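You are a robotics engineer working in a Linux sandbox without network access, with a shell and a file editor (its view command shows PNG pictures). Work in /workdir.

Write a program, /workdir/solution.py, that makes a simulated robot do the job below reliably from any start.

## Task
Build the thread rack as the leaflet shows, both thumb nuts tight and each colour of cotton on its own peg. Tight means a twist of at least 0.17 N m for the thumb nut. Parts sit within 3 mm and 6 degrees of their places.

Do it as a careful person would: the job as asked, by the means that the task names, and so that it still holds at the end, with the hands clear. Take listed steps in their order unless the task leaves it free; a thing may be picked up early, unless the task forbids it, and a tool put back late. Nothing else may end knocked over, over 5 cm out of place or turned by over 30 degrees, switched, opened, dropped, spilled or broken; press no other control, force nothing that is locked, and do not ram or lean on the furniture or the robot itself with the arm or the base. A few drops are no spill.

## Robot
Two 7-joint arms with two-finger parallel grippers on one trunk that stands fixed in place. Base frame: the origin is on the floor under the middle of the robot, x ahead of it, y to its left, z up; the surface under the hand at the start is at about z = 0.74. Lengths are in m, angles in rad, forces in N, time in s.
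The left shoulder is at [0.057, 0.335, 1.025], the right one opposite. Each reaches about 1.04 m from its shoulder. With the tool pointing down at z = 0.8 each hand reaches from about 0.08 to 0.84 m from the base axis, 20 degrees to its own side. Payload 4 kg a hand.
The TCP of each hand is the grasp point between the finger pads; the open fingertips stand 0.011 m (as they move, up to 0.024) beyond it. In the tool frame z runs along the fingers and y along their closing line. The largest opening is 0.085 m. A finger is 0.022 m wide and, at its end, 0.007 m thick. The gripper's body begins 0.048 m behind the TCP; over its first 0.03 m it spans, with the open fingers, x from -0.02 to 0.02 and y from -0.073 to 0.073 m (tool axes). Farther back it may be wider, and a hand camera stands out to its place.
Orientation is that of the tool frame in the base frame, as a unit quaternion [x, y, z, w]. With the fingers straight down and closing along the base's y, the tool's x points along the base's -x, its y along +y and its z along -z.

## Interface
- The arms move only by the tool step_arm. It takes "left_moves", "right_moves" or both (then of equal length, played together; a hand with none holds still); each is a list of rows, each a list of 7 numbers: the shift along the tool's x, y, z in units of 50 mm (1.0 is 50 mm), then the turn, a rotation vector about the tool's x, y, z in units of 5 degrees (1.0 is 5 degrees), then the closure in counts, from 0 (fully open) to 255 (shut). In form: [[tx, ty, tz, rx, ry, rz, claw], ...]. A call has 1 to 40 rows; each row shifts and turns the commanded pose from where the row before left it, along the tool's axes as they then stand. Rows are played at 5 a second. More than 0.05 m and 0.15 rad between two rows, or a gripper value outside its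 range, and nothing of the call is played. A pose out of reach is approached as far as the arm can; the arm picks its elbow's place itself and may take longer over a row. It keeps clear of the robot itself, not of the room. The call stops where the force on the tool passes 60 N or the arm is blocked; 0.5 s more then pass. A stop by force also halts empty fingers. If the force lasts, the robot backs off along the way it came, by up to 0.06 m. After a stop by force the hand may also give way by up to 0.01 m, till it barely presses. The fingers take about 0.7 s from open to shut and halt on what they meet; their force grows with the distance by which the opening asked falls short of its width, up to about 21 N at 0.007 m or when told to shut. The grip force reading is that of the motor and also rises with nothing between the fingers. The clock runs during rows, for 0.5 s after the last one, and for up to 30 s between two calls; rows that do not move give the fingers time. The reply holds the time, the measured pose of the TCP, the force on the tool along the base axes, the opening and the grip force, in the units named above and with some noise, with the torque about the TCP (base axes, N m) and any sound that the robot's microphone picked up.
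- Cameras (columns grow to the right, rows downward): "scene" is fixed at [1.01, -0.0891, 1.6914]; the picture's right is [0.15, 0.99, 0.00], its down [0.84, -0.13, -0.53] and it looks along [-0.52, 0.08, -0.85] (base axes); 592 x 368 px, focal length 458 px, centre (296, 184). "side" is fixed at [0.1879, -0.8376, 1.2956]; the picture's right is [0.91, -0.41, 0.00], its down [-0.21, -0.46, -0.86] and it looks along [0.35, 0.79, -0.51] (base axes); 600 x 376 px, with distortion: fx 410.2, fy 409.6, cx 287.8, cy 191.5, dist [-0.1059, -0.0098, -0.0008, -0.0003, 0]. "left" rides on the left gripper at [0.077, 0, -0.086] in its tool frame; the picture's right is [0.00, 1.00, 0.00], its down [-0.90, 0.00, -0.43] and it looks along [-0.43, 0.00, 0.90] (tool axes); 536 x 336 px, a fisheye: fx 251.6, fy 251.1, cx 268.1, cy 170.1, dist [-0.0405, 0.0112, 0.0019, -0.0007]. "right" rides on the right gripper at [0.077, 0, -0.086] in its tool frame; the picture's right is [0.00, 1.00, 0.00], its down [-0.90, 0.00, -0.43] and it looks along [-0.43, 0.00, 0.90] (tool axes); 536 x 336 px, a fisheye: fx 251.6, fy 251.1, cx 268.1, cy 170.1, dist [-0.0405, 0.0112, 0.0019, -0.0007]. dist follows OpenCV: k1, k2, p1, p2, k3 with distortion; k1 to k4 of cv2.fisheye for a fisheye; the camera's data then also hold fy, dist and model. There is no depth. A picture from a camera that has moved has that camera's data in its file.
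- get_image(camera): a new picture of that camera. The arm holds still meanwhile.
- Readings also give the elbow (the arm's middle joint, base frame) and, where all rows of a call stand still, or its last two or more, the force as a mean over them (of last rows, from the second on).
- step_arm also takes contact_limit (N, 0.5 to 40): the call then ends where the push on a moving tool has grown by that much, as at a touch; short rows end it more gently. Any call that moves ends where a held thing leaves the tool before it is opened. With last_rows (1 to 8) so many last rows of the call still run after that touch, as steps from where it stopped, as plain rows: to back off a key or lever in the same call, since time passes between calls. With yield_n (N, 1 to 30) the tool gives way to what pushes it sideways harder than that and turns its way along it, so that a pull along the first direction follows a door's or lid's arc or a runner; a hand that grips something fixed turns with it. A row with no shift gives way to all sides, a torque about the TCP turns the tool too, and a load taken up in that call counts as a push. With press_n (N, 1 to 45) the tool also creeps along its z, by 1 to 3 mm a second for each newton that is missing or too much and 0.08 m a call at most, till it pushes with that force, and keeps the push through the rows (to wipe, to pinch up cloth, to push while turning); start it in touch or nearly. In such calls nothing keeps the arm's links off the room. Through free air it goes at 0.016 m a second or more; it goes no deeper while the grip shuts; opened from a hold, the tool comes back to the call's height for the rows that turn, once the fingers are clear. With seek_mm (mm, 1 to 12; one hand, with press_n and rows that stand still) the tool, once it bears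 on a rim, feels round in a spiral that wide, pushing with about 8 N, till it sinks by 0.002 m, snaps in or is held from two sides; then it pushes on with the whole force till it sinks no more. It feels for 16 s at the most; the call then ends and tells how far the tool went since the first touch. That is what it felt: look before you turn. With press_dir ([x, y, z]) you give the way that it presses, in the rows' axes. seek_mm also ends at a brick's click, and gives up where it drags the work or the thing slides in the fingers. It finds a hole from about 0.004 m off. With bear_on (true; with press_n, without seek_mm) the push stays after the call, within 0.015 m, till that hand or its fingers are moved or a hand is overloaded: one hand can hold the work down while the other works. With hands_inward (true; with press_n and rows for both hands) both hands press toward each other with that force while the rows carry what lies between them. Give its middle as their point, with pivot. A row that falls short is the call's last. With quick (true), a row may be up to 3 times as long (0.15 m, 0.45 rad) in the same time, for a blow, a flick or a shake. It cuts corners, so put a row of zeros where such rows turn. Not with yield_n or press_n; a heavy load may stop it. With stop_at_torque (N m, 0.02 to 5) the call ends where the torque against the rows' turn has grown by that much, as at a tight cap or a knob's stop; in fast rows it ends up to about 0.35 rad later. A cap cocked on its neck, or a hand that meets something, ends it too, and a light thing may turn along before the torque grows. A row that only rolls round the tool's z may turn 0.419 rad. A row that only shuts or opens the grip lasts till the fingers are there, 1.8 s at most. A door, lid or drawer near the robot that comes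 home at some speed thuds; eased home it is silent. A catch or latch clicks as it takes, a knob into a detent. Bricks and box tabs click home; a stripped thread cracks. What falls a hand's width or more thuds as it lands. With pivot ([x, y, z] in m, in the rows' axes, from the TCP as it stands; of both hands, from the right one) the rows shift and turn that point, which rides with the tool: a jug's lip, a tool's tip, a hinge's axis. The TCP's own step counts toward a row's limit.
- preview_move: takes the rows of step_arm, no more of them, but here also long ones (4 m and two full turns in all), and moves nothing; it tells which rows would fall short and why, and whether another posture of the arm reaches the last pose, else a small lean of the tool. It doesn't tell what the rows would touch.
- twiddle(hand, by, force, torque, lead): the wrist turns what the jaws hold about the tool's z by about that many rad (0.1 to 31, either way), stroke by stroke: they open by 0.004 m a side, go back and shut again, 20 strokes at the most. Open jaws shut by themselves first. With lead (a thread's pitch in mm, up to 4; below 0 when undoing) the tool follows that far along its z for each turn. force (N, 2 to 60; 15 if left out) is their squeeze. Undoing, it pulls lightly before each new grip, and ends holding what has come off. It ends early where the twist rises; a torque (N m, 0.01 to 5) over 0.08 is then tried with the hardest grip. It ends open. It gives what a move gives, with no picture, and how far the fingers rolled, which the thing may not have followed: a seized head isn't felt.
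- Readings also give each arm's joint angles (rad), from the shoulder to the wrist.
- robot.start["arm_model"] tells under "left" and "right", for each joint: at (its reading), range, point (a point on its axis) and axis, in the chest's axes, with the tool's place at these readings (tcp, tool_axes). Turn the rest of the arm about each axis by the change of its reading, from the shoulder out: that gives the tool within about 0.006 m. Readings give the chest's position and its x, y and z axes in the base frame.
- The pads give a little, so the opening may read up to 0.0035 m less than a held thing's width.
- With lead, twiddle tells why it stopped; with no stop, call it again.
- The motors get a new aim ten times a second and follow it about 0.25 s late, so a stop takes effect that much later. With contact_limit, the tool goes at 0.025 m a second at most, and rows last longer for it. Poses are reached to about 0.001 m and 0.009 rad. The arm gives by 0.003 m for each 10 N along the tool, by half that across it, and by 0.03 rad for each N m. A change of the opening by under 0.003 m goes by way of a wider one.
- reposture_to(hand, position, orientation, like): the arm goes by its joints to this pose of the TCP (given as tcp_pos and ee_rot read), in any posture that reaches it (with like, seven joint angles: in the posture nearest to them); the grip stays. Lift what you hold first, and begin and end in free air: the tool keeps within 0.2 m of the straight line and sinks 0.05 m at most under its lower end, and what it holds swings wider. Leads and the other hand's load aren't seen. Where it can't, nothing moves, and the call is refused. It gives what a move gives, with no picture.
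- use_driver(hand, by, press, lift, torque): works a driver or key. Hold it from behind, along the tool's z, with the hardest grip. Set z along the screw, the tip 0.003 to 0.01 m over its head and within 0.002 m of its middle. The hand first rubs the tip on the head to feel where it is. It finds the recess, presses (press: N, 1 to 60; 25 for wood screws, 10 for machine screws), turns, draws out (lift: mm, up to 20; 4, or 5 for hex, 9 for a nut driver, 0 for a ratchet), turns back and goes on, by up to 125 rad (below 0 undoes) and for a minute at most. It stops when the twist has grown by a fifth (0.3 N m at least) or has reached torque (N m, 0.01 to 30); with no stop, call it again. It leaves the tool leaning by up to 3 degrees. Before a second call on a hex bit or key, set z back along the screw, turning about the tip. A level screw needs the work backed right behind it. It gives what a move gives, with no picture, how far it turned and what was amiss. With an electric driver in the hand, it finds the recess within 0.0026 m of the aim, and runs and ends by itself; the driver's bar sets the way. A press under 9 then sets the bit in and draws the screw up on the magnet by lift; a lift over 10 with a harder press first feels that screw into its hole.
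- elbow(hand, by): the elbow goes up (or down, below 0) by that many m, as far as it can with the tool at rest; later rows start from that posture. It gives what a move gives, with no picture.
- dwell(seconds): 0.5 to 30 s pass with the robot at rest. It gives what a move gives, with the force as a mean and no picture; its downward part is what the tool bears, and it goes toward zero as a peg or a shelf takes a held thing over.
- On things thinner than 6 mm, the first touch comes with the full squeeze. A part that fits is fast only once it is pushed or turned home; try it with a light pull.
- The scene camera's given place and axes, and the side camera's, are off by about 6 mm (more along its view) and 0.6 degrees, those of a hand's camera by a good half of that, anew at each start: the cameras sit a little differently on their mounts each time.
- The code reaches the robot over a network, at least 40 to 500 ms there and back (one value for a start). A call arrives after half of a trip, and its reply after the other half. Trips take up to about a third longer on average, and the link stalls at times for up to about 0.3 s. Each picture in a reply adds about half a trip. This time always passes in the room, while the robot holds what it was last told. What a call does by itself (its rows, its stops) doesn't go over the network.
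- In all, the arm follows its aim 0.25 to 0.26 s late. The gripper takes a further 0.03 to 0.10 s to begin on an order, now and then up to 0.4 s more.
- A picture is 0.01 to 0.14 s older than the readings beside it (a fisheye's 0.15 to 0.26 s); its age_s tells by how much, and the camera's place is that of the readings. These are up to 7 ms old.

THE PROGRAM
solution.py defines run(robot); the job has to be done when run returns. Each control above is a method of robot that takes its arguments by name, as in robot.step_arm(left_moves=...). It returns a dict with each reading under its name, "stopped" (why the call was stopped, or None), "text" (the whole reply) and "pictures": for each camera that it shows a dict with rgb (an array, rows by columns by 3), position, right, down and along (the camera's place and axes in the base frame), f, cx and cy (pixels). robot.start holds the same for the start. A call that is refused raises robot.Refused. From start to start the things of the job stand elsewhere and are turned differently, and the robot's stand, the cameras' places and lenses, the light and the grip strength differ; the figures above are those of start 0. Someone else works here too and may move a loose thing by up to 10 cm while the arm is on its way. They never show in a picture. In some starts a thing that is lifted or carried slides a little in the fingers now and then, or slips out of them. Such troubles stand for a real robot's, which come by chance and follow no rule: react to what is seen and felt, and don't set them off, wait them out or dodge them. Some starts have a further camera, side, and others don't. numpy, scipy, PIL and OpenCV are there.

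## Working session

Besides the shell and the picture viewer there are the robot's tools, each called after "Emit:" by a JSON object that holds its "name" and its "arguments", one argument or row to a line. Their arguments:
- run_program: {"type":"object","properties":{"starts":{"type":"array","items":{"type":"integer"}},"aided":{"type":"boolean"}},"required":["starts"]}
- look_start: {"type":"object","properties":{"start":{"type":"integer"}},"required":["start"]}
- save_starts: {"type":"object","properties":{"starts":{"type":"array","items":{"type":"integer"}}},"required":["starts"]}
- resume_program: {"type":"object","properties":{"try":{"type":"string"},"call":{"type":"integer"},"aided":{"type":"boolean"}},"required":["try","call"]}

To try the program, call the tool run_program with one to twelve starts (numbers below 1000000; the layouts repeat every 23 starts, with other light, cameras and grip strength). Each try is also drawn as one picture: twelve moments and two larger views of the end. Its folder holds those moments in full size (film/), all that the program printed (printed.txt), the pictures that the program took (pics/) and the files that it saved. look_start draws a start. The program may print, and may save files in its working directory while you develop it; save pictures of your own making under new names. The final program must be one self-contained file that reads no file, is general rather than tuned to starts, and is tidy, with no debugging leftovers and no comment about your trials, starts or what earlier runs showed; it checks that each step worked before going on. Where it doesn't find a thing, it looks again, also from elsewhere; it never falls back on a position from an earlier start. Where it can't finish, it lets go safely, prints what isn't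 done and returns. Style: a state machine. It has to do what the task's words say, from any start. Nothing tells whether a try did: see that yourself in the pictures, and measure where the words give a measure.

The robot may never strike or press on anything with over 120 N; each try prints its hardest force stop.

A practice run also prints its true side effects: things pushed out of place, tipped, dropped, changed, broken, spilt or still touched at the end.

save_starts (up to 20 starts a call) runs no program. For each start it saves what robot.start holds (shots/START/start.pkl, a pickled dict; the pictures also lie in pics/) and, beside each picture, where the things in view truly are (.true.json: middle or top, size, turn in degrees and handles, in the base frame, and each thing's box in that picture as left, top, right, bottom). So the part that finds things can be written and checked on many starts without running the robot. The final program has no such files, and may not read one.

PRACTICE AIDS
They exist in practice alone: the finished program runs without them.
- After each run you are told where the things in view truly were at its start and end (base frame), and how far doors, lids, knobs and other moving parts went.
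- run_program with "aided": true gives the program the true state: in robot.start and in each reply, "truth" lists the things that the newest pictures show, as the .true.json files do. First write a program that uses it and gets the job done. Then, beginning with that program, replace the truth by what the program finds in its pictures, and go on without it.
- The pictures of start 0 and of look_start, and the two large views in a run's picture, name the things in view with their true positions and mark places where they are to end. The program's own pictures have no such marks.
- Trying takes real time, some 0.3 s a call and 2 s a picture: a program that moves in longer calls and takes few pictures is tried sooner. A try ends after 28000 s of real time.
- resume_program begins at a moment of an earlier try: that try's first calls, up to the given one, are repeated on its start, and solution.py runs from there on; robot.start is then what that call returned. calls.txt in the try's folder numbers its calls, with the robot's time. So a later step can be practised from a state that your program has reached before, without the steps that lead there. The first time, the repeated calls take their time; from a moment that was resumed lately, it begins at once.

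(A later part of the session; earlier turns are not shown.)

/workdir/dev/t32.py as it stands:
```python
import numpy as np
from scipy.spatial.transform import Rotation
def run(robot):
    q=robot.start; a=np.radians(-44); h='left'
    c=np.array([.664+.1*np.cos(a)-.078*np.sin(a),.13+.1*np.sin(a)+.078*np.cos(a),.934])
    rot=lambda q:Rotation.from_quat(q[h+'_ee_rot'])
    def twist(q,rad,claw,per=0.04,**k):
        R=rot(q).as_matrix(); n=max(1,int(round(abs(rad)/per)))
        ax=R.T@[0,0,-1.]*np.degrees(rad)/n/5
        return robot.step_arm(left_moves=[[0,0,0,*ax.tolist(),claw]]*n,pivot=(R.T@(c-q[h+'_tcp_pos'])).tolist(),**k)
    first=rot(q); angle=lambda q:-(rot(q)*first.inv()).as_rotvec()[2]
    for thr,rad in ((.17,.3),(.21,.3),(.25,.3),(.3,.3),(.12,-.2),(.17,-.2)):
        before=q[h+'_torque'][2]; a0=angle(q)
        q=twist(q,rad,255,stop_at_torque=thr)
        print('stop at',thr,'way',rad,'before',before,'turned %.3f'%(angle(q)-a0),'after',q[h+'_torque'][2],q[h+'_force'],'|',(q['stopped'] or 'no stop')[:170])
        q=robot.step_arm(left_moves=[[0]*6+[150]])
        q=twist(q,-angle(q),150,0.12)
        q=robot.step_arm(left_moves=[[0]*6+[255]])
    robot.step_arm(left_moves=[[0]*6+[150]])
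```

Emit:
{"name": "resume_program", "arguments": {
  "try": "029_start135",
  "call": 751
}}

```text
start 135: the program crashed; ended at 1541 s after 7 calls; force stops 0; side effects: none; picture: runs/031_start135/film.png
truly, at the start (base frame, m): rack base middle [0.664, 0.13, 0.753], turned -44.0 degrees; red cotton reel middle [0.587, 0.33, 0.776], turned -67.0 degrees; orange cotton reel middle [0.354, 0.419, 0.76], turned 148.0 degrees; yellow cotton reel middle [0.238, 0.298, 0.76], turned -14.0 degrees; pink cotton reel middle [0.785, 0.202, 0.76], turned 0.0 degrees; green cotton reel middle [0.501, 0.432, 0.776], turned -33.0 degrees; teal cotton reel middle [0.606, 0.425, 0.753], turned 139.0 degrees; blue cotton reel middle [0.573, 0.46, 0.76], turned -145.0 degrees; purple cotton reel middle [0.706, 0.305, 0.76], turned 176.0 degrees; white cotton reel middle [0.476, 0.193, 0.776], turned 143.0 degrees; grey cotton reel middle [0.274, 0.253, 0.76], turned 88.0 degrees; brown cotton reel middle [0.526, 0.013, 0.76], turned -126.0 degrees; black cotton reel middle [0.442, 0.146, 0.776], turned 113.0 degrees; dark tie bar middle [0.491, 0.357, 0.761], turned -45.0 degrees; stepped side middle [0.931, -0.067, 0.836], turned -139.0 degrees; stepped side middle [0.974, -0.029, 0.836], turned -139.0 degrees
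truly, at the end (base frame, m): rack base middle [0.664, 0.13, 0.753], turned -44.0 degrees; red cotton reel middle [0.57, 0.128, 0.814], turned -35.0 degrees; orange cotton reel middle [0.602, 0.097, 0.814], turned 50.0 degrees; yellow cotton reel middle [0.634, 0.067, 0.814], turned -121.0 degrees; pink cotton reel middle [0.665, 0.037, 0.814], turned 91.0 degrees; green cotton reel middle [0.607, 0.166, 0.842], turned -4.0 degrees; teal cotton reel middle [0.639, 0.134, 0.842], turned -52.0 degrees; blue cotton reel middle [0.67, 0.105, 0.842], turned 8.0 degrees; purple cotton reel middle [0.702, 0.075, 0.842], turned -62.0 degrees; white cotton reel middle [0.643, 0.202, 0.87], turned 158.0 degrees; grey cotton reel middle [0.675, 0.172, 0.87], turned -175.0 degrees; brown cotton reel middle [0.706, 0.142, 0.87], turned -65.0 degrees; black cotton reel middle [0.738, 0.111, 0.87], turned 160.0 degrees; dark tie bar middle [0.719, 0.186, 0.917], turned -44.0 degrees; stepped side middle [0.736, 0.061, 0.842], turned -44.0 degrees; stepped side middle [0.592, 0.2, 0.842], turned -44.0 degrees
stop at 0.17 way 0.3 before 0.02 turned 0.149 after -0.05 [0.2, 2.0, 0.2] | stopped in row 5 (left hand): the torque grew by the amount asked; the commanded pose is now the measured one
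stop at 0.21 way 0.3 before 0.03 turned 0.158 after -0.15 [-0.6, 0.2, 0.1] | stopped in row 5 (left hand): the torque grew by the amount asked; the commanded pose is now the measured one
Traceback (most recent call last):
  File "solution.py", line 17, in run
    q=twist(q,-angle(q),150,0.12)
  File "solution.py", line 10, in twist
    return robot.step_arm(left_moves=[[0,0,0,*ax.tolist(),claw]]*n,pivot=(R.T@(c-q[h+'_tcp_pos'])).tolist(),**k)
           ~~~~~~~~~~~~~~^^^^^^^^^^^^^^^^^^^^^^^^^^^^^^^^^^^^^^^^^^^^^^^^^^^^^^^^^^^^^^^^^^^^^^^^^^^^^^^^^^^^^^^
Refused: row 1 steps farther than a row can; nothing moved
```

```bash
cd /workdir; cp /tmp/solution_029.py solution.py; cmp solution.py runs/029_start135/solution.py && echo "restored, same as the tried file"
```

```text
restored, same as the tried file
```

```bash
cd /workdir; cmp solution.py runs/029_start135/solution.py && echo "solution.py is the tried file"
```

```text
solution.py is the tried file
```

```bash
cd /workdir; sed -i 's/for thr,rad in .*/for thr,rad in ((.17,-.2),(.17,.2),(.25,.3)):/; s/150,0.12)/150,0.06)/' dev/t32.py; cp dev/t32.py solution.py
```

```text
(no output)
```

Emit:
{"name": "resume_program", "arguments": {
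  "try": "029_start135",
  "call": 751
}}

```text
start 135: the program ran to its end; ended at 1551 s after 13 calls; force stops 0; side effects: none; picture: runs/032_start135/film.png
truly, at the start (base frame, m): rack base middle [0.664, 0.13, 0.753], turned -44.0 degrees; red cotton reel middle [0.587, 0.33, 0.776], turned -67.0 degrees; orange cotton reel middle [0.354, 0.419, 0.76], turned 148.0 degrees; yellow cotton reel middle [0.238, 0.298, 0.76], turned -14.0 degrees; pink cotton reel middle [0.785, 0.202, 0.76], turned 0.0 degrees; green cotton reel middle [0.501, 0.432, 0.776], turned -33.0 degrees; teal cotton reel middle [0.606, 0.425, 0.753], turned 139.0 degrees; blue cotton reel middle [0.573, 0.46, 0.76], turned -145.0 degrees; purple cotton reel middle [0.706, 0.305, 0.76], turned 176.0 degrees; white cotton reel middle [0.476, 0.193, 0.776], turned 143.0 degrees; grey cotton reel middle [0.274, 0.253, 0.76], turned 88.0 degrees; brown cotton reel middle [0.526, 0.013, 0.76], turned -126.0 degrees; black cotton reel middle [0.442, 0.146, 0.776], turned 113.0 degrees; dark tie bar middle [0.491, 0.357, 0.761], turned -45.0 degrees; stepped side middle [0.931, -0.067, 0.836], turned -139.0 degrees; stepped side middle [0.974, -0.029, 0.836], turned -139.0 degrees
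truly, at the end (base frame, m): rack base middle [0.664, 0.13, 0.753], turned -44.0 degrees; red cotton reel middle [0.57, 0.127, 0.814], turned -35.0 degrees; orange cotton reel middle [0.602, 0.096, 0.814], turned 50.0 degrees; yellow cotton reel middle [0.635, 0.066, 0.814], turned -121.0 degrees; pink cotton reel middle [0.666, 0.037, 0.814], turned 91.0 degrees; green cotton reel middle [0.607, 0.166, 0.842], turned -4.0 degrees; teal cotton reel middle [0.64, 0.134, 0.842], turned -52.0 degrees; blue cotton reel middle [0.67, 0.105, 0.842], turned 9.0 degrees; purple cotton reel middle [0.702, 0.074, 0.842], turned -62.0 degrees; white cotton reel middle [0.643, 0.202, 0.87], turned 158.0 degrees; grey cotton reel middle [0.675, 0.172, 0.87], turned -175.0 degrees; brown cotton reel middle [0.706, 0.142, 0.87], turned -64.0 degrees; black cotton reel middle [0.738, 0.111, 0.87], turned 160.0 degrees; dark tie bar middle [0.719, 0.186, 0.917], turned -44.0 degrees; stepped side middle [0.736, 0.061, 0.842], turned -44.0 degrees; stepped side middle [0.592, 0.2, 0.842], turned -44.0 degrees
stop at 0.17 way -0.2 before 0.02 turned -0.193 after -0.13 [2.0, 1.4, 0.6] | no stop
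stop at 0.17 way 0.2 before 0.0 turned 0.152 after -0.04 [1.4, 1.4, 0.5] | stopped in row 5 (left hand): the torque grew by the amount asked; the commanded pose is now the measured one
stop at 0.25 way 0.3 before -0.03 turned 0.182 after -0.04 [1.6, 1.5, 0.6] | stopped in row 6 (left hand): the torque grew by the amount asked; the commanded pose is now the measured one
```

```bash
cd /workdir; cp dev/final_029.py solution.py; cmp solution.py runs/029_start135/solution.py && echo "restored, same as the tried file"
```

```text
restored, same as the tried file
```

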